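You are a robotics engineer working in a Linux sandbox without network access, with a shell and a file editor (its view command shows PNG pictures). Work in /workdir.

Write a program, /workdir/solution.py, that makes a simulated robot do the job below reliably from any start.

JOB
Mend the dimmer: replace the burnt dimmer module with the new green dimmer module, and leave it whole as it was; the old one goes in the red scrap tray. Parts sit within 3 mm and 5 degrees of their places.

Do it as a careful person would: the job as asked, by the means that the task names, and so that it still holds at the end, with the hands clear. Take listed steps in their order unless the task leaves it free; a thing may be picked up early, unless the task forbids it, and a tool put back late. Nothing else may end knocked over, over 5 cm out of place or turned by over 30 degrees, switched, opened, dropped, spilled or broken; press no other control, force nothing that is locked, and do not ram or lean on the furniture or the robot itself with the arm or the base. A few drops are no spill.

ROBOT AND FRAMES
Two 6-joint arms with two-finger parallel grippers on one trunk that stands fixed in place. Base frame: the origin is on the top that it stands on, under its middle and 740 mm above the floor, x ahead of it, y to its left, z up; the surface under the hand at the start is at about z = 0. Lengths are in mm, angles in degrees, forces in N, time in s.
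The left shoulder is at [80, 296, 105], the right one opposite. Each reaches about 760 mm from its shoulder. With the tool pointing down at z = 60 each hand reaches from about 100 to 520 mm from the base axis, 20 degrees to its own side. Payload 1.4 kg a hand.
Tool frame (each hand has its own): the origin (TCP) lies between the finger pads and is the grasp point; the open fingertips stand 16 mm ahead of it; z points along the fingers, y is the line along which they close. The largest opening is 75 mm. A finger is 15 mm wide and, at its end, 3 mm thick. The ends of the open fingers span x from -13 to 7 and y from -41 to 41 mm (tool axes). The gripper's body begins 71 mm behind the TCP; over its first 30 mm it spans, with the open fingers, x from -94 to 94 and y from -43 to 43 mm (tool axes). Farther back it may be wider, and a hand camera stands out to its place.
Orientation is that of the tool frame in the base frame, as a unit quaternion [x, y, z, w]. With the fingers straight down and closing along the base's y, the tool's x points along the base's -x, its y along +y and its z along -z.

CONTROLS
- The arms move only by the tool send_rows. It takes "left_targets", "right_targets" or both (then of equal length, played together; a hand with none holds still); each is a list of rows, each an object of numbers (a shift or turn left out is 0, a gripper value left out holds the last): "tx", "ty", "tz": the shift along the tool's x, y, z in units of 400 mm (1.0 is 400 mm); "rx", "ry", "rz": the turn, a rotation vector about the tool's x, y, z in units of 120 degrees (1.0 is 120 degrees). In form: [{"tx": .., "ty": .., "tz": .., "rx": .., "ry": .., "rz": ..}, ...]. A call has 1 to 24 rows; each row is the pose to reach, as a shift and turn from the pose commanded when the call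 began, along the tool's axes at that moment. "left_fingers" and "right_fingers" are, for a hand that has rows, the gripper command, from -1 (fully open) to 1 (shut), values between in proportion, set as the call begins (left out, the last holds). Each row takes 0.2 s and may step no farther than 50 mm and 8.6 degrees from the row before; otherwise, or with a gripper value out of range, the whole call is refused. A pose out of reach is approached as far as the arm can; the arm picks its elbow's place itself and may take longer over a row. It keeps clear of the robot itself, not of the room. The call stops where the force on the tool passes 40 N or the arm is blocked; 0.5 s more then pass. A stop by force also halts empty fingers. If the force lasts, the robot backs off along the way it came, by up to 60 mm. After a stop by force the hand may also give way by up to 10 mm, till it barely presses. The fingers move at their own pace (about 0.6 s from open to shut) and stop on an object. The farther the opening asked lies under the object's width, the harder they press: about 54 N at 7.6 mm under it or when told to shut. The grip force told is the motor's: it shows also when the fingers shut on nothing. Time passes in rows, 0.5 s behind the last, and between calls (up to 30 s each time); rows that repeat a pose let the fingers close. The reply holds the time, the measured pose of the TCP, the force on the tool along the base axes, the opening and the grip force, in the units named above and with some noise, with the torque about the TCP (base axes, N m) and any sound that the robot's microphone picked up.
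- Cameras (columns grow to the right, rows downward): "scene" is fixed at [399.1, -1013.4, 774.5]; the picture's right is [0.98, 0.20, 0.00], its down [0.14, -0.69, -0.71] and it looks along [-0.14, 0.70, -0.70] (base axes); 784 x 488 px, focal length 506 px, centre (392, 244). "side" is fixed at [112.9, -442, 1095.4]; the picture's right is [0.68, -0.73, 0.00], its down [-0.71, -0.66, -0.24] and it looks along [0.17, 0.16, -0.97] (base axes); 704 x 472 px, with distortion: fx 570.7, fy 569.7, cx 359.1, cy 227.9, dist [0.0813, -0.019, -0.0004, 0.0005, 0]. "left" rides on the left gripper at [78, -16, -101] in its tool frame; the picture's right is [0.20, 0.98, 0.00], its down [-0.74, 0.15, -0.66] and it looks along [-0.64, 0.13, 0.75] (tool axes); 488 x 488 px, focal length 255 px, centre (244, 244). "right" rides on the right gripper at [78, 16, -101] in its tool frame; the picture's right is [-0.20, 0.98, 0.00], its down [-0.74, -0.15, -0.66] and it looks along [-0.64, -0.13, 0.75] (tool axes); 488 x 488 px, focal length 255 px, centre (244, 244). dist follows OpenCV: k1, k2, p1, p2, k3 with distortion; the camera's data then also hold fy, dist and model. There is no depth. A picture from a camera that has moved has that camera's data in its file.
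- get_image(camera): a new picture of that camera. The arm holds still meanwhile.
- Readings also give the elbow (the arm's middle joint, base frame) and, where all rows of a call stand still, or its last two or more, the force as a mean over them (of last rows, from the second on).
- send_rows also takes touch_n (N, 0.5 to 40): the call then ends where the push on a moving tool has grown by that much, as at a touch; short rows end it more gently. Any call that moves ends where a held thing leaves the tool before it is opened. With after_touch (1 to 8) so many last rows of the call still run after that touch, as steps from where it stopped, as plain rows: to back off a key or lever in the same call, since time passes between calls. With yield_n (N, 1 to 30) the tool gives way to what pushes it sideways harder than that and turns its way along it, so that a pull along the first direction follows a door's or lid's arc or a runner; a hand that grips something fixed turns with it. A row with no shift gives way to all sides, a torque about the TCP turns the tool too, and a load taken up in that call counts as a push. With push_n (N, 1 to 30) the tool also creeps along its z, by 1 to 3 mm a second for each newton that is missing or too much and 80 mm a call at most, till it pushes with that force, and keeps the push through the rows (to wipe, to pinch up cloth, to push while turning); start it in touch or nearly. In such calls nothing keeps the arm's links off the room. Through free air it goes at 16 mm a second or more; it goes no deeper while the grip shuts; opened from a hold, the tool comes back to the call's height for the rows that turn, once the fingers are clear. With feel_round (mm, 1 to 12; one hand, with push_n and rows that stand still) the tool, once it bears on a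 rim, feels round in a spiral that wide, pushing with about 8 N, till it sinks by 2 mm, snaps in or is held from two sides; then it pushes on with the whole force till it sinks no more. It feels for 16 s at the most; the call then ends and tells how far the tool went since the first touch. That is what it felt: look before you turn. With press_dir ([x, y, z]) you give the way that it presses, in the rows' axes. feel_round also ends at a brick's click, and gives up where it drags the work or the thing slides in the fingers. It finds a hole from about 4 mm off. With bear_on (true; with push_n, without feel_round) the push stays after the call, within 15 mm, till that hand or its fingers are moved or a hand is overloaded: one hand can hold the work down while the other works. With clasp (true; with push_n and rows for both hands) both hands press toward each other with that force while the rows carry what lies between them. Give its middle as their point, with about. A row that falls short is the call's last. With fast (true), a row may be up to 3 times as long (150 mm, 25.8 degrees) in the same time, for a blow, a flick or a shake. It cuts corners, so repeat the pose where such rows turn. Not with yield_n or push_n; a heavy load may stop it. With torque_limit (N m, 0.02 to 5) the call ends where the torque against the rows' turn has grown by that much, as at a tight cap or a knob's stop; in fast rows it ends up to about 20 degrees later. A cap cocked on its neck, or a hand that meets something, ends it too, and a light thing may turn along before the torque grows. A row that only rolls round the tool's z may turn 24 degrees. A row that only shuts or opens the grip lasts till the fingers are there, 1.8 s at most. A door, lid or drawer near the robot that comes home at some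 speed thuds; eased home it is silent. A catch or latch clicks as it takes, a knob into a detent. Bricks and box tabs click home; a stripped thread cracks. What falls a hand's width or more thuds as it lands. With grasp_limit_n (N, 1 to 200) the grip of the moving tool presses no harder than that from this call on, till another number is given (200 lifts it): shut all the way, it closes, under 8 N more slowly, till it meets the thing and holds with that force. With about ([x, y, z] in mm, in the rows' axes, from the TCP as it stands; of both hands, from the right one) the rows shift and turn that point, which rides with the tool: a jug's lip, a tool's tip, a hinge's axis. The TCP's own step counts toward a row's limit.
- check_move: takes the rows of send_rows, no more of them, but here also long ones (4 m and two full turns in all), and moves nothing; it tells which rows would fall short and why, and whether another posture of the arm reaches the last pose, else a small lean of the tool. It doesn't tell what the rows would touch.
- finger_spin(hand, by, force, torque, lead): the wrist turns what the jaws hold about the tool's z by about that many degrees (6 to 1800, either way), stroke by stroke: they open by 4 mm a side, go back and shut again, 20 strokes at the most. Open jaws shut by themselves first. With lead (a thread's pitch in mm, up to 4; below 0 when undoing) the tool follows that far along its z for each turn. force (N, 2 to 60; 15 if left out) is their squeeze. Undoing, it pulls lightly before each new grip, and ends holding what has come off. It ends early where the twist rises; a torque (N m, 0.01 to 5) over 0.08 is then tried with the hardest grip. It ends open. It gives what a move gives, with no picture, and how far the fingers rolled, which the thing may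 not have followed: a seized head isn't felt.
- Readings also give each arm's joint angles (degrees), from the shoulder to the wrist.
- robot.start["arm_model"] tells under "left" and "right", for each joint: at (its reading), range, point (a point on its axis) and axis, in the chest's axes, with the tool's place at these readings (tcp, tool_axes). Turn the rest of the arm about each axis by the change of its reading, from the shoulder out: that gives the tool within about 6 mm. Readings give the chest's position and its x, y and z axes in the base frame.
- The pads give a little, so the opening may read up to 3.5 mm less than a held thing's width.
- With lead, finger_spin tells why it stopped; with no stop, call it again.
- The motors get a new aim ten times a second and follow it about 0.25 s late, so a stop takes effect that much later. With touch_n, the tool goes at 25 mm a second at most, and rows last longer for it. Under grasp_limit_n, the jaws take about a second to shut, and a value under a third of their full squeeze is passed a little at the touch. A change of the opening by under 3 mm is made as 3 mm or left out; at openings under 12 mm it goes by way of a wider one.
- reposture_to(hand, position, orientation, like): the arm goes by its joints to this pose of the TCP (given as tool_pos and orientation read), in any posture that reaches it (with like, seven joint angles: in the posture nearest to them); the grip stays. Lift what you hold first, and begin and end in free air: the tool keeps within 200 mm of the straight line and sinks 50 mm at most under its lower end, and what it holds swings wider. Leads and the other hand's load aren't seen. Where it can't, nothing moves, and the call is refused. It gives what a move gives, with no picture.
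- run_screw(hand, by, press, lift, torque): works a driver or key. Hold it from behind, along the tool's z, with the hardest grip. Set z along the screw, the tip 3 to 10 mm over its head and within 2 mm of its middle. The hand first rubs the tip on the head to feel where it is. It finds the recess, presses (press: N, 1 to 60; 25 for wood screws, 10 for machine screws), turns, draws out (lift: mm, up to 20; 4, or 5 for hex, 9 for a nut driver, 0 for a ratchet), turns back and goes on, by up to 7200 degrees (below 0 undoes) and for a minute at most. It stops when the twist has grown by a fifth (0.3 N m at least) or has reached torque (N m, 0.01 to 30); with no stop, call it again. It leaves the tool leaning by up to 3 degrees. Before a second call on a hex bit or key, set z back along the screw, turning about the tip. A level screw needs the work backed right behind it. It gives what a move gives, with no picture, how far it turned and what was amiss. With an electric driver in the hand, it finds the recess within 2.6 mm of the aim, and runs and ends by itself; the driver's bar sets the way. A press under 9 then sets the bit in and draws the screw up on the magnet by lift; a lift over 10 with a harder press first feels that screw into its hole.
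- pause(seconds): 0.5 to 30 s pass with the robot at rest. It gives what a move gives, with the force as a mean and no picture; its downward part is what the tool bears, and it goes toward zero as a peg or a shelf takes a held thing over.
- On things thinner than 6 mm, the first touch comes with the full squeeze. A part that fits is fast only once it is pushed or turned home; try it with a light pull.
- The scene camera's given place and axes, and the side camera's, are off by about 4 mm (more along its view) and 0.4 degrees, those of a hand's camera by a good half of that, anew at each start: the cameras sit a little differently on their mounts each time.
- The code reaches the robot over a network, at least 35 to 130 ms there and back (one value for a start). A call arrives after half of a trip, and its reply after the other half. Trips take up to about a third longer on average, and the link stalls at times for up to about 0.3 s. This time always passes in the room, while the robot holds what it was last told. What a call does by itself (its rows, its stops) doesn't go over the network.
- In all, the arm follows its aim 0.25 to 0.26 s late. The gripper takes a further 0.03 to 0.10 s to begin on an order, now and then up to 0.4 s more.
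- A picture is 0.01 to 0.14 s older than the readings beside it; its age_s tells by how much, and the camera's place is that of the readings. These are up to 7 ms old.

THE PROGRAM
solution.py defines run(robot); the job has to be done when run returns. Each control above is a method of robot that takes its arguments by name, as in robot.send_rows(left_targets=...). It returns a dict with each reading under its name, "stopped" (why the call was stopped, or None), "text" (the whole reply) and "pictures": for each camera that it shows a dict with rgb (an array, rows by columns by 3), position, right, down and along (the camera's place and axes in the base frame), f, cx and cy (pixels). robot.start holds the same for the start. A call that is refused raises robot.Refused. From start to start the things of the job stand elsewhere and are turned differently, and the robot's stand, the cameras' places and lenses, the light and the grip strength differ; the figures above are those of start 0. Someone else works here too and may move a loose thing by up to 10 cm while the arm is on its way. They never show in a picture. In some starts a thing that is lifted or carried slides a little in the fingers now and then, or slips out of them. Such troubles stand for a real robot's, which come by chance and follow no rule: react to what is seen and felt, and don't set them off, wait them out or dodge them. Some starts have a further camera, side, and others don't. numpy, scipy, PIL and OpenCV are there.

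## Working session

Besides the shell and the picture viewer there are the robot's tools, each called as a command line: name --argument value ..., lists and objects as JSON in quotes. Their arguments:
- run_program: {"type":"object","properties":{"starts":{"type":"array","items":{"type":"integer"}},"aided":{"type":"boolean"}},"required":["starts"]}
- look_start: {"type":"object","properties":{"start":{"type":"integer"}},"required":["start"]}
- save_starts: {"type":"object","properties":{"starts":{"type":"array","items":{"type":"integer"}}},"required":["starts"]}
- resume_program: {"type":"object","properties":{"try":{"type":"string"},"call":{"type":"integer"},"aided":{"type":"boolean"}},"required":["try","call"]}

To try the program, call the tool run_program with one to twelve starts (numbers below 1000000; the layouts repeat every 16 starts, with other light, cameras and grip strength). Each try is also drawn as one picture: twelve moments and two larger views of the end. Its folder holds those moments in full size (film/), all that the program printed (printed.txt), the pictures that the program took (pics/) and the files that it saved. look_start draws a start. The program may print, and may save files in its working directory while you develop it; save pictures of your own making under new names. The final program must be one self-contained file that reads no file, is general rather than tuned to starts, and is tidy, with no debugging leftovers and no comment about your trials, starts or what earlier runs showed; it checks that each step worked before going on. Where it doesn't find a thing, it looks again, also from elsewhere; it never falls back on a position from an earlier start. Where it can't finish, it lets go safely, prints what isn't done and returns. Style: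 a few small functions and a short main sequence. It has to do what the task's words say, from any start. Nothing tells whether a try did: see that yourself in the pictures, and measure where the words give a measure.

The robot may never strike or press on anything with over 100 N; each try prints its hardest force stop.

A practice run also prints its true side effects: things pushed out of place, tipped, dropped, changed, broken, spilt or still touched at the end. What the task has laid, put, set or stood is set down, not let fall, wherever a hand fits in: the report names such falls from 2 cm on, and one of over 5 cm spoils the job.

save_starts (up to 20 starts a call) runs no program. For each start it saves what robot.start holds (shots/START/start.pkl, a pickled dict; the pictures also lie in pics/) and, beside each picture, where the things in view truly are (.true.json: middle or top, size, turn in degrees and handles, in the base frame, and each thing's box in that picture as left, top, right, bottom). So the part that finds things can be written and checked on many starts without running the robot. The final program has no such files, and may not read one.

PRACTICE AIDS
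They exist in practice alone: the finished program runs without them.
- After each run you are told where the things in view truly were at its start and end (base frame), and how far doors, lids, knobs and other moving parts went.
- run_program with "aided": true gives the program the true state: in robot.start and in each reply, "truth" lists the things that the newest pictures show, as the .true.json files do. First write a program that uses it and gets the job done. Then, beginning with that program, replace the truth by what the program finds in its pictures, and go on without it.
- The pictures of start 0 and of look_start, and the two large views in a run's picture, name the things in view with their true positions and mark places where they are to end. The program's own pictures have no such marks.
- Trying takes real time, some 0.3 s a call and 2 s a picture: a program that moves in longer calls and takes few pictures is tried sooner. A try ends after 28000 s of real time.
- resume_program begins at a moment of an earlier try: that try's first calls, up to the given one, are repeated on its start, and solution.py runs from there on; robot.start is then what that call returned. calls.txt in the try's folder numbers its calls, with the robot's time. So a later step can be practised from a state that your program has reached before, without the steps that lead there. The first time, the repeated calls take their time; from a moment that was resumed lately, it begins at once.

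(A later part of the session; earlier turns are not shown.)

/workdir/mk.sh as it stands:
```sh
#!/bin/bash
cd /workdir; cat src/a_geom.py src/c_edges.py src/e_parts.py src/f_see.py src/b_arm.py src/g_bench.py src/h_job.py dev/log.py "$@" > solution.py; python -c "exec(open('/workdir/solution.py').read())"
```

```bash
cd /workdir; cat src/h_job.py; cat dev/log.py
```

```text
# ---------------------------------------------------------------- the job

GRASPS = [(turn('z', yaw) @ turn('y', -lean) @ DOWN, toll) for lean, toll in ((0, 0), (20, 20), (35, 35), (50, 75)) for yaw in (0, 180)]
HOLDS = np.array([end @ shift(60.5, 0, EAR) @ turn('z', toward) @ turn('y', lean) @ turn('z', spin - toward) @ DOWN @ inv(TIP)
                  for end in (np.eye(4), HALF) for toward in range(-60, 61, 20) for lean in (25, 32, 40)
                  for spin in (-105, -90, -75, 75, 90, 105)])
TRAY_SPOTS = np.array([flat(x, 0, yaw, FLOOR) for x in (0, -15, 15) for yaw in range(0, 360, 30)])
PULLS = shift(z=[53] * 2 + [29] * 4) @ turn('z', (90, -90, 0, 180, 0, 180)) @ turn('y', [0] * 4 + [-20] * 2) @ DOWN


def tipped(shape, x, y, z, *rise):
    """A part with its lowest corner at (x, y, z) from that corner's place, and the opposite sides raised."""
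    corner = shape.size * (1, 1, 0)
    slope = np.degrees(np.divide(rise, 2 * corner[:2]))
    return shift(*corner + (x, y, z)) @ turn('x', -slope[1]) @ turn('y', slope[0]) @ shift(*-corner)


# Module and cover go in with one corner first; sliding that corner home lines them up with the base.
MODULE_WAY = np.array([tipped(NEW, x, y, RIM + z, rise, rise) for x, y, z, rise in (
    (-3, -3, 4, 6), (-3, -3, -3, 6), (2, 1.5, -3, 6), (5, 3.5, -4, 3), (7, 5, -5, 0), (7, 5, -10, 0))])
COVER_WAY = np.array([tipped(COVER, by, by, RIM + z, 3 * rise, 2 * rise) for by, z, rise in (
    (1.5, 1, 1), (1.5, -5, 1), (-3, -5, 1), (-4, -7, 0))])


class Job(Bench):
    def __init__(self, robot):
        super().__init__(robot)
        self.dimmer, self.tray = Thing('dimmer', WHOLE, EAR + 21), Thing('scrap tray', TRAY, 30)
        self.knob = Thing('knob', KNOB, 19, KNOB_SEAT, WHOLE)
        self.cover = Thing('cover', COVER, 21, EAR, COVERED)
        self.old = Thing('burnt module', OLD, 28, FLOOR, BASE.under(OLD, FLOOR))
        self.new = Thing('new module', NEW, 27, FLOOR, BASE.under(NEW, FLOOR))
        self.stack([self.old, self.cover, self.knob])
        self.home = self.worker = self.ear = None
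        self.whim = 0    # chance in the choice of grasps and places, which grows as a step keeps failing

    def stack(self, parts):
        self.parts, self.dimmer.shape = parts, parts[-1].fitted if parts else BASE

    def carrier(self, thing):
        return next((arm for arm in self.arms if arm.load is thing), None)

    def support(self, thing):
        """What has to be seen in order to grasp a thing, and the thing's pose on that."""
        return (self.dimmer, shift(z=thing.seat)) if thing in self.parts else (thing, np.eye(4))

    def grasps(self, thing, arms):
        """Each way to hold a thing: arm, tool pose on the thing, and a toll for leaning.

        A pull would tip the base, so the knob is taken across it and the cover near the held ear."""
        middle, care = shift(z=thing.grip), .33 if thing in (self.old, self.dimmer) else 1
        if thing is self.knob and thing in self.parts:
            middle = middle @ turn('z', 90)
        if thing is self.cover and thing in self.parts:
            middle = middle @ shift(8 * np.sign(self.ear[0, 3]))
        return [(arm, middle @ grasp, care * toll) for arm in arms for grasp, toll in GRASPS]

    def serves(self, arm, thing, tools, beside):
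        """The room at each of these goals; the new module needs more, as it is tipped into its pocket."""
        return self.room(arm, tools, [thing] + beside) - 15 * (thing is self.new)

    def choose(self, thing, goals, beside, detour=25):
        """The best arm and grasp; detour is the toll for one that serves at none of the goals."""
        seen, on = self.support(thing)
        arms = [self.holder.other] if self.holder else self.arms
        options = []
        for arm, grasp, toll in self.grasps(thing, arms):
            tool = level(seen.pose) @ on @ grasp
            if slack(arm.ik(tool)) > 2 and self.clearance(arm, arm.ik(tool), self.around(seen)) > -22:
                here = self.room(arm, tool[None], self.around(seen))[0]
                there = self.serves(arm, thing, goals @ grasp, beside).max()
                worth = 3 * min(here, 15) + (min(there, 15) if there > 0 else max(there - 15, -detour)) - toll + 3 * (arm is self.worker)
                options.append((worth + self.whim * self.rng.random(), arm, grasp))
        if not options:
            raise Lost(seen)
        log('choose', thing.name, [(round(o[0]), o[1].name) for o in options])
        return max(options, key=lambda option: option[0])[1:]

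    def inspect(self, thing):
        """A picture of a thing, by the hand that is over it or else by the one that reaches it best."""
        arm = self.worker
        if arm and norm((arm.pose - thing.pose)[:2, 3]) < 70 and not self.whim:
            tool = inv(level(thing.pose)) @ arm.pose
        else:
            arm, grasp = self.choose(thing, level(thing.pose)[None], [])
            tool = HOVER @ grasp
        self.use(arm)
        self.locate(arm, thing, tool)
        return arm.picture

    def station(self):
        """A place for the dimmer, an arm and a hold, such that the other arm can pull off knob and cover."""
        here, (free, space) = level(self.dimmer.pose), self.free_places(self.dimmer)
        places, options = np.r_[here[None], free[space > 30]], []
        either = lambda merits: np.minimum(merits[:2].max(0), merits[2:].max(0))
        for worker, holder in (self.arms, self.arms[::-1]):
            room = np.array([self.room(worker, places @ tool, [self.dimmer]) for tool in PULLS])
            at = np.r_[np.zeros(len(HOLDS), int), self.rng.choice(np.r_[0, np.flatnonzero(either(room) > 0)], 120000)]
            hold = HOLDS[np.arange(len(at)) % len(HOLDS)]
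            q = holder.ik(places[at] @ hold)
            q, at, hold = (each[slack(q) > 10] for each in (q, at, hold))
            aims, lag = holder.pressing(q, 26, TIP)
            merit = np.min([3 * slack(aims) - 5, LAG + 15 - lag, 3 * slack(holder.ik(places[at] @ HOVER @ hold))], 0)
            q, at, hold, aims, merit = (each[merit > 0][:3000] for each in (q, at, hold, aims, merit))
            if len(q):
                centres, radii = holder.balls(q, 0)
                gaps = [gap(worker.balls(worker.ik(np.array([places[at] @ tool, places[at] @ HOVER @ tool])), 65),
                            (centres, radii + 22 * (radii > 34))).min(0) for tool in PULLS]
                merit = np.min([merit, either(np.minimum(room[:, at], gaps)), self.clearance(holder, q, [self.dimmer], 0),
                                gap(holder.balls(aims, 0), (POSTS[:, :3], POSTS[:, 3])) - 35], 0).clip(max=22)
                worth = merit + 6 * (at == 0) - .01 * norm(places[at, :2, 3] - here[:2, 3], axis=1)
                worth += self.whim * (places[at] @ hold)[:, :2, :3].reshape(-1, 6) @ self.rng.normal(size=6) / 5
                best = (worth - .02 * abs(heading(inv(here) @ places[at]))).argmax()
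                options += [(worth[best], places[at[best]], holder, hold[best])] * bool(merit[best] > 0)
                log('station', holder.name, len(q), merit[best], worth[best], untwist(places[at[best]])[[0, 1, 5]], at[best] == 0, hold[best][:3, 2])
        if not options:
            raise Trouble('no place where both hands can work on the dimmer')
        return max(options, key=lambda option: option[0])[1:]

    def hold(self):
        """Press the base down by an ear, after moving the dimmer to where that can be done."""
        if self.holder and self.holder.force[2] > 12:
            return
        self.let_go()
        if self.home is None:
            self.inspect(self.dimmer)
            self.home = level(self.dimmer.pose)
        place, arm, hold = self.station()
        if self.carrier(self.dimmer) or norm(untwist(inv(place) @ level(self.dimmer.pose))) > 1:
            self.move(self.dimmer, place)
        self.use(arm)
        self.travel(arm, level(self.dimmer.pose) @ HOVER @ hold)
        arm.grip(0)
        self.locate(arm, self.dimmer, HOVER @ hold)
        self.descend(arm, self.dimmer, shift(z=-2) @ hold)
        for force in (6, 18, 25, 26):
            arm.press(force)
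        self.holder, self.ear = arm, inv(self.dimmer.pose) @ arm.pose
        if not self.spot(self.look(arm), self.dimmer, 30) or norm((inv(self.dimmer.pose) @ arm.pose - hold)[:3, 3]) > 7:
            raise Trouble("the holding hand is not on the base's ear")
        log('hold', untwist(inv(hold) @ inv(self.dimmer.pose) @ arm.pose), arm.force)
        self.ear = inv(self.dimmer.pose) @ arm.pose

    def let_go(self):
        arm = self.holder
        if arm:
            if gap(arm.balls(arm.ik(shift(z=25) @ arm.pose), 0), arm.other.balls(arm.other.q, 75)) < 10:
                with suppress(Trouble):
                    self.rest(arm.other)
            self.holder, arm.skew = None, np.eye(4)
            arm.relax()
            arm.glide(shift(z=25) @ arm.pose)
            self.back_off(arm)

    def descend(self, arm, thing, tool):
        """Come down to this tool pose on a thing, with a last look from just above."""
        if self.holder:
            self.holder.skew = thing.pose @ self.ear @ inv(self.holder.pose)
        self.line_up(arm, thing, shift(z=24) @ tool, 3)
        arm.glide(thing.pose @ shift(z=9) @ tool)
        if (arm.pose - thing.pose @ tool)[2, 3] > 16:
            raise Lost(thing, far=False)
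        arm.glide(thing.pose @ tool)

    def take(self, thing, goals, beside, detour=25):
        """Grasp a thing and lift it, pulling it off if it sits on the dimmer."""
        arm, grasp = self.choose(thing, goals, beside, detour)
        seen, on = self.support(thing)
        self.worker = arm
        self.use(arm)
        arm.grip(min(75, 2 * thing.shape.size[1] + 24))
        self.locate(arm, seen, HOVER @ on @ grasp)
        self.descend(arm, seen, on @ grasp)
        arm.grip(0)
        log('take', thing.name, arm.name, arm.width, untwist(inv(grasp) @ inv(seen.pose @ on) @ arm.pose))
        if abs(arm.width + 1 - 2 * thing.shape.size[1]) > 4:
            raise Lost(seen, far=False)
        start, thing.pose = arm.pose, seen.pose @ on
        if thing in self.parts:
            if thing not in (self.old, self.new):
                self.pull(arm, thing)
            self.stack(self.parts[:-1])
        else:
            self.bare = self.without(thing)
            self.things.remove(thing)
        arm.load, arm.held = thing, inv(start) @ thing.pose
        arm.held[1, 3] = 0
        lift = max(35, self.dimmer.shape.size[2] + 15 - on[2, 3]) if seen is not thing else 35
        arm.glide(shift(z=max(lift, arm.pose[2, 3] - start[2, 3])) @ start)
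        self.look(arm)
        return arm

    def pull(self, arm, thing):
        start, arm.heard = arm.pose, ''
        for height in range(8, 90, 8):
            try:
                arm.run([arm.ik(shift(z=height) @ start)], 4)
            except Trouble:
                if 'pop' not in arm.heard:
                    raise
            log('  pull', height, (arm.pose - start)[:3, 3], arm.force, self.holder.force, arm.heard)
            if 'pop' in arm.heard:
                return
            if arm.force[2] < -32 or arm.pose[2, 3] > start[2, 3] + 28:
                break
        arm.run([arm.ik(start)], 4)
        raise Trouble(f'the {thing.name} did not come off')

    def release(self, arm):
        """Let go of the load and rise; returns it."""
        thing = arm.load
        arm.relax()
        thing.pose = arm.pose @ arm.held
        arm.grip(min(75, arm.width + 18))
        arm.load, arm.held = None, np.eye(4)
        arm.glide(shift(z=20) @ arm.pose, HOVER @ arm.pose, pace=12)
        return thing

    def set_down(self, arm, place, lift=35):
        """Carry the load over this place, lower it until it stands, and let go."""
        tool = place @ inv(arm.held)
        self.travel(arm, shift(z=lift) @ tool)
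        arm.glide(shift(z=10) @ tool)
        if (arm.pose - tool)[2, 3] > 20 and arm.force[2] > 5:
            self.bare &= norm(CELLS - place[:3, 3], axis=-1) > 40
            raise Trouble(f'something lies under the {arm.load.name}')
        for _ in range(8):
            height = arm.pose[2, 3]
            arm.run([arm.ik(shift(z=-6) @ arm.fk(arm.goal))], 3)
            log('  lower', (arm.pose - tool)[:3, 3], arm.force)
            if height - arm.pose[2, 3] < 3 < arm.force[2]:
                break
        self.things.append(self.release(arm))

    def parking(self, arm, goals, beside):
        """A place near by for the load, and how well an arm could take it on from there to one of the goals."""
        thing, grasp = arm.load, inv(arm.held)
        thing.pose = level(arm.pose @ arm.held)
        places, space = self.free_places(thing)
        merit = np.minimum(self.room(arm, places @ grasp, [thing]), space - 15)
        places, merit = places[merit > 0], merit[merit > 0]
        if not len(places):
            raise Trouble(f'no place for the {thing.name}')
        arm.load, holder, self.holder = None, self.holder, None
        onward = np.max([np.minimum(self.room(then, places @ tool, [thing]), room) - toll / 2 if room > -20 else 0 * merit - 200
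                         for then, tool, toll in self.grasps(thing, self.arms)
                         for room in [self.serves(then, thing, goals @ tool, beside).max()]], 0)
        arm.load, self.holder = thing, holder
        merit = 1.5 * merit.clip(max=30) + onward.clip(max=25) + onward.clip(max=0)
        merit -= .05 * norm(places[:, :2, 3] - thing.pose[:2, 3], axis=1) + .03 * abs(heading(inv(thing.pose) @ places))
        log('park', thing.name, merit.max(), onward[merit.argmax()], untwist(places[merit.argmax()]))
        return places[merit.argmax()], onward[merit.argmax()]

    def park(self, arm, goals, beside):
        """Set the load down for later; the holding hand gives way if it blocks all good places."""
        self.use(arm)
        place, onward = self.parking(arm, goals, beside)
        if self.holder and onward < 0:
            self.let_go()
            return self.park(arm, goals, beside)
        self.set_down(arm, place)

    def bring(self, thing, goals, beside):
        """Get a thing into a hand that reaches one of the goals, by way of the bench if that helps."""
        for detour, gain in ((25, 15), (150, 15), (150, 60)):
            arm = self.carrier(thing) or self.take(thing, goals, beside, detour)
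            self.let_go()
            self.use(arm)
            room = self.serves(arm, thing, goals @ inv(arm.held), beside)
            place, onward = self.parking(arm, goals, beside) if room.max() < 0 else (None, 0)
            if room.max() > max(onward - gain, -20):
                return arm, (room.clip(max=25) - np.linspace(0, 5, len(goals))).argmax()
            self.set_down(arm, place)
        raise Trouble(f'no arm can bring the {thing.name} to its place')

    def move(self, thing, place):
        arm, _ = self.bring(thing, place[None], [])
        self.set_down(arm, place)

    def take_off(self, part):
        seat = lambda: (level(self.dimmer.pose) @ shift(z=part.seat))[None]
        if part in self.parts:
            self.hold()
            self.take(part, seat(), [self.dimmer])
        if self.carrier(part):
            self.park(self.carrier(part), seat(), [self.dimmer])

    def scrap(self):
        """Take the burnt module out, set it down in the tray, and check that something shows in there."""
        self.let_go()
        if self.old not in self.things or self.tray not in self.around(self.old):
            arm, best = self.bring(self.old, level(self.tray.pose) @ TRAY_SPOTS, [self.tray])
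            self.locate(arm, self.tray, TRAY_SPOTS[best] @ inv(arm.held) @ shift(z=-85))
            self.set_down(arm, self.tray.pose @ TRAY_SPOTS[best], 45)
        picture = self.inspect(self.tray)
        inside = picture.classes(self.tray.pose, np.mgrid[-54:55:4, -40:41:4, 29:30].reshape(3, -1).T)
        log('tray', np.mean(~np.isin(inside, (0, RED))), np.mean(inside > 0))
        if np.mean(~np.isin(inside, (0, RED))) < .03:
            raise Lost(self.old)
        self.things.remove(self.old)

    def insert(self, arm, way, tolerance, entered):
        """Line the load up at the first pose of the way, follow the rest, and try again until it has entered."""
        bias = np.zeros(2)
        for _ in range(8):
            self.line_up(arm, self.dimmer, shift(*bias) @ way[0], tolerance)
            arm.glide(*self.dimmer.pose @ shift(*bias) @ way[1:] @ inv(arm.held), pace=3)
            reached = self.offset(arm, self.dimmer)
            if reached[2, 3] < entered:
                return
            bias = (bias - .4 * reached[:2, 3]).clip(-1.5, 1.5)
            arm.relax()
        raise Trouble(f'the {arm.load.name} does not go in')

    def snap(self, arm):
        arm.heard = ''
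        for force in (5, 11, 16, 21, 25, 29, 32):
            arm.press(force)
            log('  press', force, arm.force, arm.heard)
            if 'snap' in arm.heard:
                return
        raise Trouble(f'the {arm.load.name} did not snap home')

    def put_on(self, part):
        """Fit a part to the dimmer and check that it sits in its place."""
        if part not in self.parts:
            seats = shift(z=part.seat) @ turn('z', [0, 180] if part is self.new else [0])
            arm, best = self.bring(part, level(self.dimmer.pose) @ seats, [self.dimmer])
            above = shift(z=self.dimmer.shape.size[2] + 20 - part.seat) @ seats[best]
            self.locate(arm, self.dimmer, above @ inv(arm.held), VIEWS[1:] if part is self.cover else VIEWS)
            self.travel(arm, self.dimmer.pose @ above @ inv(arm.held))
            if part is self.new:
                facing = turn('z', 180 * (arm.held[0, 0] > 0))
                self.insert(arm, seats[best] @ shift(z=-FLOOR) @ facing @ MODULE_WAY @ facing, 1.5, FLOOR + 3)
            elif part is self.cover:
                self.insert(arm, shift(z=(RIM + 13, RIM + 3)), .7, RIM + 6.5)
                arm.glide(*self.dimmer.pose @ COVER_WAY @ inv(arm.held), pace=3)
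                self.snap(arm)
            else:
                self.insert(arm, shift(z=(SHAFT + 2.5, SHAFT - 6)), .6, SHAFT - 3)
                self.snap(arm)
            self.release(arm)
            self.stack(self.parts + [part])
        self.check(part)

    def check(self, part):
        picture = self.inspect(self.dimmer)
        seat = self.dimmer.pose @ shift(z=part.seat)
        found, share = best_fit(picture, part.shape, seat)
        log('check', part.name, share, untwist(inv(seat) @ found), picture=(picture, part.shape, found))
        miss = untwist(inv(seat) @ found)
        if share < .6 or miss[2] > 3 or abs(miss).max() > 4.5:
            if part is self.new:
                self.stack(self.parts[:-1])
                self.things.append(part)
            raise Trouble(f'the {part.name} does not sit in its place')

    def put_back(self):
        if self.carrier(self.dimmer) or norm(untwist(inv(self.home) @ level(self.dimmer.pose))) > 25:
            self.move(self.dimmer, self.home)

    def find(self, thing, far):
        """Look for a lost thing; a part may have fallen over near its last place, and is then stood up."""
        shape, share = BODY if thing in (self.old, self.new) else thing.shape, 0
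        if thing.fitted and not any(arm.load for arm in self.arms):
            with suppress(Lost):
                arm, grasp = self.choose(thing, level(thing.pose)[None], [])
                self.use(arm)
                views = self.views(arm, thing, shift(z=20) @ HOVER @ grasp, VIEWS)
                pictures = [self.single_out(picture, thing) for picture in islice(views, 3)]
                found, share = any_way_up(pictures, shape, thing.pose[:3, 3])
                log('any way', share, untwist(found), found[2, :3], picture=(pictures[-1], shape, found))
        if share > .6:
            thing.pose = found
            if found[2, 2] < .97:
                self.stand_up(arm, thing, shape)
        elif far:
            self.sweep(thing)

    def stand_up(self, arm, thing, shape):
        """Grasp a part as it lies, by a level axis, and set it down turned about that towards upright."""
        lying, yaw = thing.pose, 90 * (abs(thing.pose[2, 1]) > .6)
        middle = shift(*(lying @ shift(z=shape.size[2] / 2))[:3, 3]) @ turn('z', heading(lying @ turn('z', yaw + 90)) - 90)
        tilt = np.degrees(np.arctan2(*(inv(middle) @ lying)[(0, 2), 2]))
        leans = np.arange(-35, 36, 7).repeat(2)
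        tools = middle @ turn('y', leans) @ turn('z', [0, 180] * 11) @ DOWN @ shift(z=-12)
        turns = np.clip(tilt, leans - 40, leans + 40)
        best = (4 * self.room(arm, tools, self.around(thing)).clip(max=8) - abs(tilt - turns) - .3 * abs(leans)).argmax()
        self.travel(arm, HOVER @ tools[best])
        again, share = best_fit(self.look(arm), shape, lying)
        moved = shift(*((again - lying) @ (0, 0, shape.size[2] / 2, 1))[:3])
        log('stand up', yaw, tilt, leans[best], turns[best], share, moved[:3, 3], picture=(arm.picture, shape, again))
        if share < .55:
            raise Lost(thing)
        arm.glide(*shift(z=(25, 0)) @ moved @ tools[best])
        arm.grip(0)
        log('  width', arm.width, untwist(inv(moved @ tools[best]) @ arm.pose))
        if abs(arm.width + 1 - 2 * shape.size[1 - bool(yaw)]) > 4:
            raise Lost(thing)
        upright = middle @ turn('y', turns[best]) @ turn('z', -yaw)
        upright = upright @ shift(z=apply(inv(upright) @ lying, np.r_[shape.rim, shape.marks][:, :3])[:, 2].min())
        self.things.remove(thing)
        arm.load, arm.held = thing, inv(tools[best]) @ upright
        arm.glide(shift(z=45) @ arm.pose)
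        self.empty_hands()

    def recover(self):
        """After a mishap: ease off, lift the working hand, and note a load that has been lost."""
        for arm in self.arms:
            if arm is self.holder:
                continue
            if arm.load and arm.width < 2 * arm.load.shape.size[1] - 6:
                thing, arm.load.pose = arm.load, level(arm.pose @ arm.held)
                if self.dimmer in self.around(thing):
                    thing.pose = shift(z=min(self.dimmer.shape.size[2], thing.seat + 10)) @ thing.pose
                self.things.append(thing)
                arm.load, arm.held = None, np.eye(4)
            if arm.pose[2, 3] < 80:
                arm.relax()
                if not arm.load and arm.width > 10:
                    arm.grip(min(75, arm.width + 18))
                arm.glide(shift(z=95 - arm.pose[2, 3]) @ arm.pose)
            if not arm.load:
                arm.grip(75)
        self.let_go()

    def attempt(self, step, *things):
        """Whether the step worked, within a few tries."""
        trouble = None
        for count in range(12):
            self.whim = 15 * min(max(0, count - 1), 4)
            try:
                if trouble:
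                    self.recover()
                if count in (3, 6, 9):
                    self.empty_hands()
                if isinstance(trouble, Lost):
                    self.find(trouble.thing, trouble.far)
                step(*things)
                return True
            except (Trouble, ValueError, self.robot.Refused) as error:
                trouble = error
                print('trouble:', trouble)
                log('TROUBLE', trouble)
        return False

    def empty_hands(self):
        self.let_go()
        for arm in self.arms:
            if arm.load:
                self.park(arm, level(arm.pose @ arm.held)[None], [])

    def finish(self):
        """Set down whatever is held and take both hands away."""
        self.empty_hands()
        for arm in self.arms:
            self.rest(arm)


def run(robot):
    job = Job(robot)
    steps = [('find the things', job.survey, [job.tray, job.dimmer, job.new]),
             ('take the knob off', job.take_off, job.knob),
             ('take the cover off', job.take_off, job.cover),
             ('put the burnt module in the tray', job.scrap),
             ('fit the new module', job.put_on, job.new),
             ('fit the cover', job.put_on, job.cover),
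             ('fit the knob', job.put_on, job.knob),
             ('put the dimmer back', job.put_back)]
    while steps and (log('STEP', steps[0][0]) or job.attempt(*steps[0][1:])):
        steps.pop(0)
    if steps:
        print('not done:', ', '.join(step[0] for step in steps))
        job.attempt(job.recover)
    if not job.attempt(job.finish):
        print('not done: take the hands away')


import pickle as _pk, base64 as _b64, zlib as _zl, io as _io, contextlib as _cl, traceback as _tb
np.set_printoptions(precision=2, suppress=True, linewidth=200)
_N = [0]; _S = dict(calls=0, truth=None, clock=0, fresh=False, job=None, step=0); STATE = None; MAX_TROUBLES = 99
class Enough(Exception): pass
_NAMES = ['leaflet', 'dimmer', 'tray', 'knob', 'cover', 'old', 'new']
def _enc(job, v):
    if isinstance(v, Thing): return ('@thing', next(n for n in _NAMES if getattr(job, n) is v))
    if isinstance(v, Arm): return ('@arm', job.arms.index(v))
    if isinstance(v, list): return [_enc(job, x) for x in v]
    return v
def _dec(job, v):
    if isinstance(v, tuple) and isinstance(v[0], str): return getattr(job, v[1]) if v[0] == '@thing' else job.arms[v[1]]
    if isinstance(v, list): return [_dec(job, x) for x in v]
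    return v
def _vars(job, o): return {k: _enc(job, v) for k, v in vars(o).items() if k not in _NAMES + ['robot', 'other', 'picture', 'shape', 'fitted', 'arms', 'pictures']}
def snapshot(job):
    s = dict(job=_vars(job, job), arms=[_vars(job, a) for a in job.arms], things={n: _vars(job, getattr(job, n)) for n in _NAMES}, step=_S['step'] - ('TROUBLE' in [getattr(f.frame.f_locals.get('a'), '__getitem__', lambda i: 0)(0) for f in __import__('inspect').stack()[1:2]]), calls=_S['calls'])
    open(f"state{_S['calls']}.txt", 'w').write(_b64.b64encode(_zl.compress(_pk.dumps(s))).decode())
def restore(job, s):
    for o, d in [(job, s['job'])] + list(zip(job.arms, s['arms'])) + [(getattr(job, n), s['things'][n]) for n in _NAMES]:
        for k, v in d.items():
            if not (isinstance(o, Arm) and k == 'pose'): setattr(o, k, _dec(job, v))
    job.stack(job.parts)
def log(*a, picture=None):
    tag = ''
    if picture:
        p, shape, W = picture; tag = f'[p{_N[0]}]'
        _pk.dump(dict(data=p.data, pose=p.pose, clear=np.packbits(p.clear), W=W, rim=shape.rim, marks=shape.marks, solids=shape.solids, size=shape.size, colour=shape.colour), open(f'p{_N[0]}.pkl', 'wb')); _N[0] += 1
    if a[0] == 'TROUBLE':
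        if not isinstance(a[1], Trouble): _tb.print_exc(file=__import__('sys').stdout)
        snapshot(_S['job']); _S['troubles'] = _S.get('troubles', 0) + 1
        print('    at call', _S['calls']); tru()
        if _S['troubles'] >= MAX_TROUBLES: raise Enough
        return
    if a[0] == 'STEP':
        tag += f" call {_S['calls']} t {_S['clock']}"
        if _S['job']: snapshot(_S['job'])
        _S['step'] += 1
    print(*[round(float(x), 2) if isinstance(x, float) else x for x in a], tag)
    if picture: tru()
def tru():
    if _S['truth']:
        print('      true:', ' | '.join(f"{t['name'].replace('dimmer ', '')} {np.round(t['centre']).astype(int)} y{t['yaw']:.0f} t{t.get('tilt', 0)}" for t in _S['truth'] if 'dimmer' in t['name'] and 'centre' in t))
class Spy:
    def __init__(s, robot): s.r, s.start, s.Refused = robot, robot.start, robot.Refused
    def __getattr__(s, name):
        def call(**k):
            _S['calls'] += 1
            rep = getattr(s.r, name)(**k); _S['clock'] = rep.get('clock', _S['clock'])
            t = rep.get('truth')
            if t: _S['truth'] = t['things'] if isinstance(t, dict) else t
            extra = [l for l in rep['text'].split('\n') if l.startswith('heard') or 'out of reach' in l]
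            if name != 'check_move' and (extra or rep['stopped']): print('      !!', _S['calls'], name, extra, rep['stopped'])
            return rep
        return call
def with_pictures(robot):
    if not all(n in (robot.start.get('pictures') or {}) for n in ('left', 'right')):
        robot.start = dict(robot.start, pictures={n: robot.get_image(camera=n)['pictures'][n] for n in ('left', 'right')})
_init, _attempt, main = Job.__init__, Job.attempt, run
def _job(job, robot):
    if STATE:
        s = _pk.loads(_zl.decompress(_b64.b64decode(STATE))); _S['calls'] = s['calls']; _S['skip'] = s['step']
        with_pictures(robot); anchor, Arm.anchor = Arm.anchor, lambda self: setattr(self, 'adrift', True)
        _init(job, robot); Arm.anchor = anchor; restore(job, s)
    else: _init(job, robot)
    _S['job'] = job
Job.__init__ = _job
RECOVER = False
def _att(job, *a):
    global RECOVER
    if _S['step'] <= _S.get('skip', -1): return True
    if RECOVER: RECOVER = False; job.recover()
    return _attempt(job, *a)
Job.attempt = _att
def run(robot):
    buf = _io.StringIO()
    try:
        with _cl.redirect_stdout(buf): main(Spy(robot))
    except Enough: print('stopped early')
    finally:
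        text = buf.getvalue(); open('log.txt', 'w').write(text)
        lines = text.split('\n'); step = ''
        for i, l in enumerate(lines):
            if l.startswith('STEP'): step = l[5:].split('  ')[0]
            if l.startswith(('trouble', 'not done')): print(f'L{i + 1}', step, '|', l[:130])
        print('calls', _S['calls'], 'clock', _S['clock'])
```

```bash
cd /workdir; cat dev/dry.py; cat dev/sub.py; cat /tmp/noside.py /tmp/mt.py
```

```text
"""Kinematic dry run of the planning, with true places."""
exec(open('/workdir/dev/lib.py').read())
import sys
V='-v' in sys.argv
def log(*a,picture=None):
    if a[0]=='  travel': J.high=max(getattr(J,'high',0),a[-1])
    if a[0]=='TROUBLE' and not isinstance(a[1],Trouble): import traceback; traceback.print_exc()
    if V or a[0] in ('station','park') and '-q' not in sys.argv: print('   ',*[round(x,2) if isinstance(x,float) else x for x in a])
class Fake:
    class Refused(Exception): pass
    def __init__(s,n):
        s.start=pickle.load(open(f'/workdir/shots/{n}/start.pkl','rb')); s.rows=0
    def reposture_to(s,**k): return s.start
def send(self,rows,**o):
    self.robot.rows+=len(rows)+3
    T=fk(self.side,self.goal)
    if self.load and (T@self.held)[2,3]<0: T=shift(z=-(T@self.held)[2,3])@T
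    self.aim=T; self.q=ik(self.side,T); self.force=np.array([0,0,20. if J.holder is self or abs(T-fk(self.side,self.goal)).max()>1 else 0])
    if not o:
        q=np.array(rows); g=gap(self.balls(q,self.width),self.other.balls(self.other.q,self.other.width)).min()
        h=gap(self.balls(q,self.width),(POSTS[:,:3],POSTS[:,3])).min()
        l=(outside(J.things[0],self.balls(q,self.width)[0])-self.balls(q,self.width)[1]).min()
        J.least=np.minimum(J.least,[g,h,l])
        if min(g,h,l)<0:
            import traceback; print('   HIT',self.name,np.round([g,h,l]),[f.name for f in traceback.extract_stack()][3:-1],T[:3,3])
Arm.send=send
def grip(self,opening):
    self.width=opening
    if opening==0 and J.want is not None: self.width=2*J.want.shape.size[1]-1
Arm.grip=grip
Arm.press=lambda self,f:setattr(self,'force',np.array([0,0,f*1.]))
Arm.learn=lambda self,seen,known:seen
class Pic:
    def classes(s,T,p): return np.full(len(p),DARK)
class Dry(Job):
    want=None; least=np.full(3,999.)
    def survey(self,wanted):
        t=truth(self.n)
        for c in ('scene','side')[:1 if '-noside' in sys.argv else 2]: self.note(Picture(self.robot.start['pictures'][c]))
        for a in self.arms: self.note(a.picture,a)
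        leaf=self.leaflet; leaf.pose=t['leaflet']; self.things=[leaf]; self.chart()
        for a in self.arms: g0=self.clearance(a,a.q); self.rest(a)
        self.tray.pose,self.dimmer.pose,self.new.pose=t['scrap tray'],t['dimmer base'],t['green dimmer module']
        self.things+=wanted
        for k in S:
            if k%16==self.n%16 and k!=self.n and '-noside' not in sys.argv:
                q=[a.q for a in self.arms]; d=pickle.load(open(f'/workdir/shots/{k}/start.pkl','rb'))
                for a in self.arms: a.read(d)
                self.note(Picture(d['pictures']['scene']))
                for a,qq in zip(self.arms,q): a.q=qq
                break
        self.chart()
        if SEED is not None:
            rng=np.random.default_rng(SEED)
            for w in wanted: self.bare=self.without(w)
            self.things=[leaf]; space=cv2.distanceTransform(np.uint8(self.bare),cv2.DIST_L2,3)*CELL
            for w,far in zip(wanted,(600,480,480)):
                for _ in range(100000):
                    w.pose=flat(rng.uniform(100,700),rng.uniform(-600,600),rng.uniform(-180,180)); pts=apply(w.pose,np.r_[w.shape.corners,w.shape.rim[::5,:3]])
                    d=np.hypot(w.pose[0,3]-80,abs(w.pose[1,3])-296)
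                    if 170<d<far and np.hypot(*w.pose[:2,3])>110 and cell(space,pts).min()>10 and min(outside(o,pts).min()-(60 if o is leaf else 0) for o in self.things)>45 and gap((pts[None],np.zeros(len(pts))),(POSTS[:,:3],POSTS[:,3]))[0]>30: break
                self.things.append(w); self.bare&=outside(w,CELLS)>15
            print('   place',[(w.name,untwist(w.pose)[[0,1,5]].round().tolist()) for w in wanted]); self.chart()
    def look(self,arm):
        arm.picture=Pic(); return Pic()
    def spot(self,p,t,span=0): return True
    def take(self,thing,*a):
        self.want=thing; r=super().take(thing,*a); self.want=None; return r
    def pull(self,arm,thing): arm.glide(shift(z=10)@arm.pose)
    def offset(self,arm,t): return inv(t.pose)@arm.pose@arm.held
    def find(self,thing,far): pass
    def snap(self,arm): pass
    def check(self,part): pass
    def insert(self,arm,way,*a):
        arm.settle(self.dimmer.pose@way[0]@inv(arm.held)); arm.glide(*(self.dimmer.pose@T@inv(arm.held) for T in way[1:]),pace=3)
def mk(robot):
    global J
    J=Dry(robot); J.n=n; return J
Job0=Job
for n in [int(a) for a in sys.argv[1:] if a.isdigit()] or range(16):
    SEED=n if n>15 else None; n%=16
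    print('== layout',n,SEED); t0=time.time(); r=Fake(n); Job=mk; run(r); Job=Job0
    print('   rows',r.rows,'sim s',r.rows*.2,'cpu',round(time.time()-t0,1),'least arm/post/leaflet',J.least,'high',round(J.high))
def sub(p,*pairs):
    p='/workdir/src/'+p if '/' not in p else p
    s=open(p).read()
    for a,b in pairs:
        assert s.count(a)==1,(a,s.count(a)); s=s.replace(a,b)
    open(p,'w').write(s)
def part(p,a,b):
    s=open('/workdir/src/'+p).read(); return s[s.index(a):s.index(b)]
MAX_TROUBLES = 8
_main = main
def main(robot):
    robot.start = dict(robot.start, pictures={k: v for k, v in robot.start['pictures'].items() if k != 'side'})
    _main(robot)
MAX_TROUBLES = 6
```

```bash
cd /workdir; ./mk.sh; time python dev/dry.py -noside -v 187 2>&1 | cut -c1-200 | head -60
```

```text
== layout 11 187
    STEP find the things
   HIT left [456.  56. -14.] ['survey', 'rest', 'back_off', 'run'] [282.72 320.68 128.2 ]
      travel left spread 20 least 17.58 ends 17.58 high 0.0
      travel right spread 20 least 29.63 ends 29.63 high 0.0
   place [('scrap tray', [272.0, -125.0, 32.0]), ('dimmer', [520.0, -337.0, -120.0]), ('new module', [329.0, -354.0, 95.0])]
    STEP take the knob off
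    choose dimmer [(48, 'right'), (-113, 'right'), (53, 'right'), (48, 'right'), (35, 'right')]
      travel right spread 20 least 21.69 ends 21.69 high 0.0
    station right 3000 -1.74 -6.35 [ 240.   30. -120.] False [-0.5   0.18 -0.85]
    station left 3000 -2.12 -6.69 [ 210.    0. -150.] False [ 0.49  0.41 -0.77]
trouble: no place where both hands can work on the dimmer
    TROUBLE no place where both hands can work on the dimmer
    station right 3000 -1.74 -6.35 [ 240.   30. -120.] False [-0.5   0.18 -0.85]
    station left 3000 -2.12 -6.69 [ 210.    0. -150.] False [ 0.49  0.41 -0.77]
trouble: no place where both hands can work on the dimmer
    TROUBLE no place where both hands can work on the dimmer
    station right 3000 -6.3 -8.51 [ 240.   30. -120.] False [-0.6  -0.22 -0.77]
    station left 3000 -2.12 -5.91 [ 210.    0. -150.] False [ 0.49  0.41 -0.77]
trouble: no place where both hands can work on the dimmer
    TROUBLE no place where both hands can work on the dimmer
    station right 3000 -2.22 -6.51 [ 240.   30. -120.] False [-0.5   0.18 -0.85]
    station left 3000 -4.22 -2.67 [240.  30.   0.] False [ 0.41  0.34 -0.85]
trouble: no place where both hands can work on the dimmer
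    TROUBLE no place where both hands can work on the dimmer
    station right 3000 -22.12 -0.03 [ 519.81 -336.56 -119.65] True [-0.49  0.41 -0.77]
    station left 3000 -6.39 -16.38 [ 420. -150.   60.] False [-0.41 -0.34 -0.85]
trouble: no place where both hands can work on the dimmer
    TROUBLE no place where both hands can work on the dimmer
    station right 3000 -6.3 18.36 [ 240.   30. -120.] False [-0.6  -0.22 -0.77]
    station left 3000 -2.12 3.95 [ 210.    0. -150.] False [ 0.49  0.41 -0.77]
trouble: no place where both hands can work on the dimmer
    TROUBLE no place where both hands can work on the dimmer
    station right 3000 -2.22 -3.01 [ 240.   30. -120.] False [-0.5   0.18 -0.85]
    station left 3000 -24.97 -10.49 [ 240.   30. -120.] False [-0.5   0.18 -0.85]
trouble: no place where both hands can work on the dimmer
    TROUBLE no place where both hands can work on the dimmer
    station right 3000 -6.3 6.99 [ 240.   30. -120.] False [-0.6  -0.22 -0.77]
    station left 3000 -24.97 16.99 [240.  30.  60.] False [ 0.5  -0.18 -0.85]
trouble: no place where both hands can work on the dimmer
    TROUBLE no place where both hands can work on the dimmer
    station right 3000 -4.01 -6.32 [ 240.   30. -120.] False [-0.53 -0.   -0.85]
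    station left 3000 -25.49 -24.67 [ 210.   30. -120.] False [ 0.32 -0.27 -0.91]
trouble: no place where both hands can work on the dimmer
    TROUBLE no place where both hands can work on the dimmer
    station right 3000 -2.22 14.8 [ 240.   30. -120.] False [-0.5   0.18 -0.85]
    station left 3000 -4.22 8.93 [240.  30. 180.] False [-0.41 -0.34 -0.85]
trouble: no place where both hands can work on the dimmer
    TROUBLE no place where both hands can work on the dimmer
    station right 3000 -22.12 9.23 [ 519.81 -336.56 -119.65] True [-0.26  0.46 -0.85]
    station left 3000 -4.22 -7.08 [240.  30. 180.] False [-0.41 -0.34 -0.85]
trouble: no place where both hands can work on the dimmer
    TROUBLE no place where both hands can work on the dimmer
    station right 3000 -22.12 19.33 [ 519.81 -336.56 -119.65] True [ 0.32  0.56 -0.77]
    station left 3000 -2.12 -23.09 [ 210.    0. -150.] False [ 0.49  0.41 -0.77]
trouble: no place where both hands can work on the dimmer
    TROUBLE no place where both hands can work on the dimmer
not done: take the knob off, take the cover off, put the burnt module in the tray, fit the new module, fit the cover, fit the knob, put the dimmer back
      travel right spread 20 least 21.69 ends 21.69 high 0.0
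   rows 130 sim s 26.0 cpu 26.2 least arm/post/leaflet [315.18  41.62 -14.49] high 0
real	0m26.572s
user	0m22.406s
sys	0m4.164s
```

```bash
cd /workdir; python dev/dry.py -noside -v 177 2>&1 | cut -c1-200 | grep -v travel | head -30;  python dev/dry.py -noside -v 185 2>&1 | cut -c1-200 | grep -v travel | head -30
```

```text
== layout 1 177
    STEP find the things
   place [('scrap tray', [377.0, 525.0, 61.0]), ('dimmer', [175.0, -29.0, -140.0]), ('new module', [510.0, -334.0, 81.0])]
    STEP take the knob off
    choose dimmer [(49, 'left'), (60, 'left'), (53, 'left'), (19, 'left'), (48, 'left'), (35, 'left'), (60, 'right'), (53, 'right'), (48, 'right'), (35, 'right')]
    station right 3000 20.5 18.97 [210. 120. -60.] False [-0.6   0.22 -0.77]
    station left 3000 17.5 23.5 [ 175.31  -28.75 -140.42] True [ 0.6   0.22 -0.77]
        miss [-0.  0. -0. -0.  0. -0.]
    hold [ 0.11  1.28  1.53  0.   -0.    0.  ] [ 0.  0. 26.]
    choose knob [(60, 'right'), (60, 'right'), (40, 'right'), (25, 'right'), (-15, 'right')]
        miss [-0. -0.  0.  0. -0.  0.]
    take knob right 31.0 [ 0.  0.  0. -0.  0.  0.]
    park knob 55.36 25.57 [ 360. -240.    0.   -0.   -0. -120.]
      lower [-0.  0.  4.] [0 0 0]
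      lower [-0.  0. -0.] [ 0.  0. 20.]
      lower [-0.  0.  0.] [ 0.  0. 20.]
    STEP take the cover off
    choose cover [(-75, 'right'), (43, 'right'), (28, 'right'), (-12, 'right')]
        miss [ 0. -0.  0. -0. -0. -0.]
    take cover right 58.0 [ 0. -0.  0.  0.  0. -0.]
    park cover 16.74 9.36 [ 210. -120.    0.   -0.   -0. -150.]
      lower [-0. -0.  4.] [0 0 0]
      lower [-0.  0.  0.] [ 0.  0. 20.]
      lower [-0. -0.  0.] [ 0.  0. 20.]
    STEP put the burnt module in the tray
    choose burnt module [(55, 'left'), (60, 'left'), (53, 'left'), (27, 'left'), (48, 'left'), (35, 'left'), (23, 'right'), (17, 'right'), (12, 'right'), (-1, 'right')]
        miss [-0.  0.  0. -0. -0. -0.]
    take burnt module left 37.0 [ 0.  0.  0. -0. -0.  0.]
      lower [0. 0. 4.] [0 0 0]
      lower [ 0.  0. -2.] [0 0 0]
== layout 9 185
    STEP find the things
   place [('scrap tray', [147.0, 103.0, 60.0]), ('dimmer', [373.0, 382.0, -77.0]), ('new module', [465.0, -577.0, -135.0])]
    STEP take the knob off
    choose dimmer [(60, 'left'), (60, 'left'), (53, 'left'), (53, 'left'), (48, 'left'), (48, 'left'), (8, 'left')]
    station right 3000 20.33 16.74 [300.  30. -90.] False [-0.6   0.22 -0.77]
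    station left 3000 20.5 15.02 [ 240. -150.   60.] False [-0.6  -0.22 -0.77]
    choose dimmer [(60, 'left'), (20, 'left'), (53, 'left'), (13, 'left'), (48, 'left'), (8, 'left'), (-25, 'left')]
        miss [-0.  0. -0.  0.  0. -0.]
    take dimmer left 58.0 [ 0.  0.  0. -0. -0. -0.]
      lower [ 0. -0.  4.] [0 0 0]
      lower [ 0. -0.  0.] [ 0.  0. 20.]
      lower [ 0. -0.  0.] [ 0.  0. 20.]
        miss [ 0. -0. -0.  0.  0.  0.]
    hold [ 0.11 -1.28  1.53  0.    0.   -0.  ] [ 0.  0. 26.]
    choose knob [(63, 'left'), (43, 'left'), (28, 'left'), (-45, 'left')]
        miss [ 0.  0.  0. -0.  0.  0.]
    take knob left 31.0 [ 0. -0. -0.  0. -0.  0.]
    park knob 57.99 22.11 [270. 210.   0.  -0.  -0. -90.]
      lower [-0.  0.  4.] [0 0 0]
      lower [ 0. -0.  0.] [ 0.  0. 20.]
      lower [ 0. -0.  0.] [ 0.  0. 20.]
    STEP take the cover off
    choose cover [(43, 'left'), (28, 'left'), (-12, 'left')]
        miss [ 0.  0. -0.  0.  0. -0.]
    take cover left 58.0 [ 0. -0. -0.  0.  0. -0.]
    park cover 55.77 26.38 [390. 300.   0.  -0.  -0. -90.]
      lower [0. 0. 4.] [0 0 0]
      lower [0. 0. 0.] [ 0.  0. 20.]
      lower [0. 0. 0.] [ 0.  0. 20.]
```

```bash
cd /workdir; python dev/dry.py -noside -v 177 2>&1 | cut -c1-200 | grep -v travel | sed -n 31,50p;  python dev/dry.py -noside -v 185 2>&1 | cut -c1-200 | grep -v travel | sed -n 31,55p
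```

```text
      lower [ 0.  0. -4.] [ 0.  0. 20.]
    tray 1.0 1.0
    STEP fit the new module
trouble: the new module is not to be seen
    TROUBLE the new module is not to be seen
trouble: the new module is not to be seen
    TROUBLE the new module is not to be seen
trouble: the new module is not to be seen
    TROUBLE the new module is not to be seen
trouble: the new module is not to be seen
    TROUBLE the new module is not to be seen
trouble: the new module is not to be seen
    TROUBLE the new module is not to be seen
trouble: the new module is not to be seen
    TROUBLE the new module is not to be seen
trouble: the new module is not to be seen
    TROUBLE the new module is not to be seen
trouble: the new module is not to be seen
    TROUBLE the new module is not to be seen
trouble: the new module is not to be seen
    STEP put the burnt module in the tray
    choose burnt module [(63, 'left'), (56, 'left'), (51, 'left'), (20, 'left'), (44, 'right'), (53, 'right'), (48, 'right'), (35, 'right')]
        miss [-0.  0. -0.  0.  0.  0.]
    take burnt module left 37.0 [ 0.  0.  0. -0. -0. -0.]
      lower [ 0. -0.  4.] [0 0 0]
      lower [ 0. -0. -2.] [0 0 0]
      lower [ 0. -0. -4.] [ 0.  0. 20.]
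    tray 1.0 1.0
    STEP fit the new module
trouble: the new module is not to be seen
    TROUBLE the new module is not to be seen
trouble: the new module is not to be seen
    TROUBLE the new module is not to be seen
trouble: the new module is not to be seen
    TROUBLE the new module is not to be seen
trouble: the new module is not to be seen
    TROUBLE the new module is not to be seen
trouble: the new module is not to be seen
    TROUBLE the new module is not to be seen
trouble: the new module is not to be seen
    TROUBLE the new module is not to be seen
trouble: the new module is not to be seen
    TROUBLE the new module is not to be seen
trouble: the new module is not to be seen
    TROUBLE the new module is not to be seen
```

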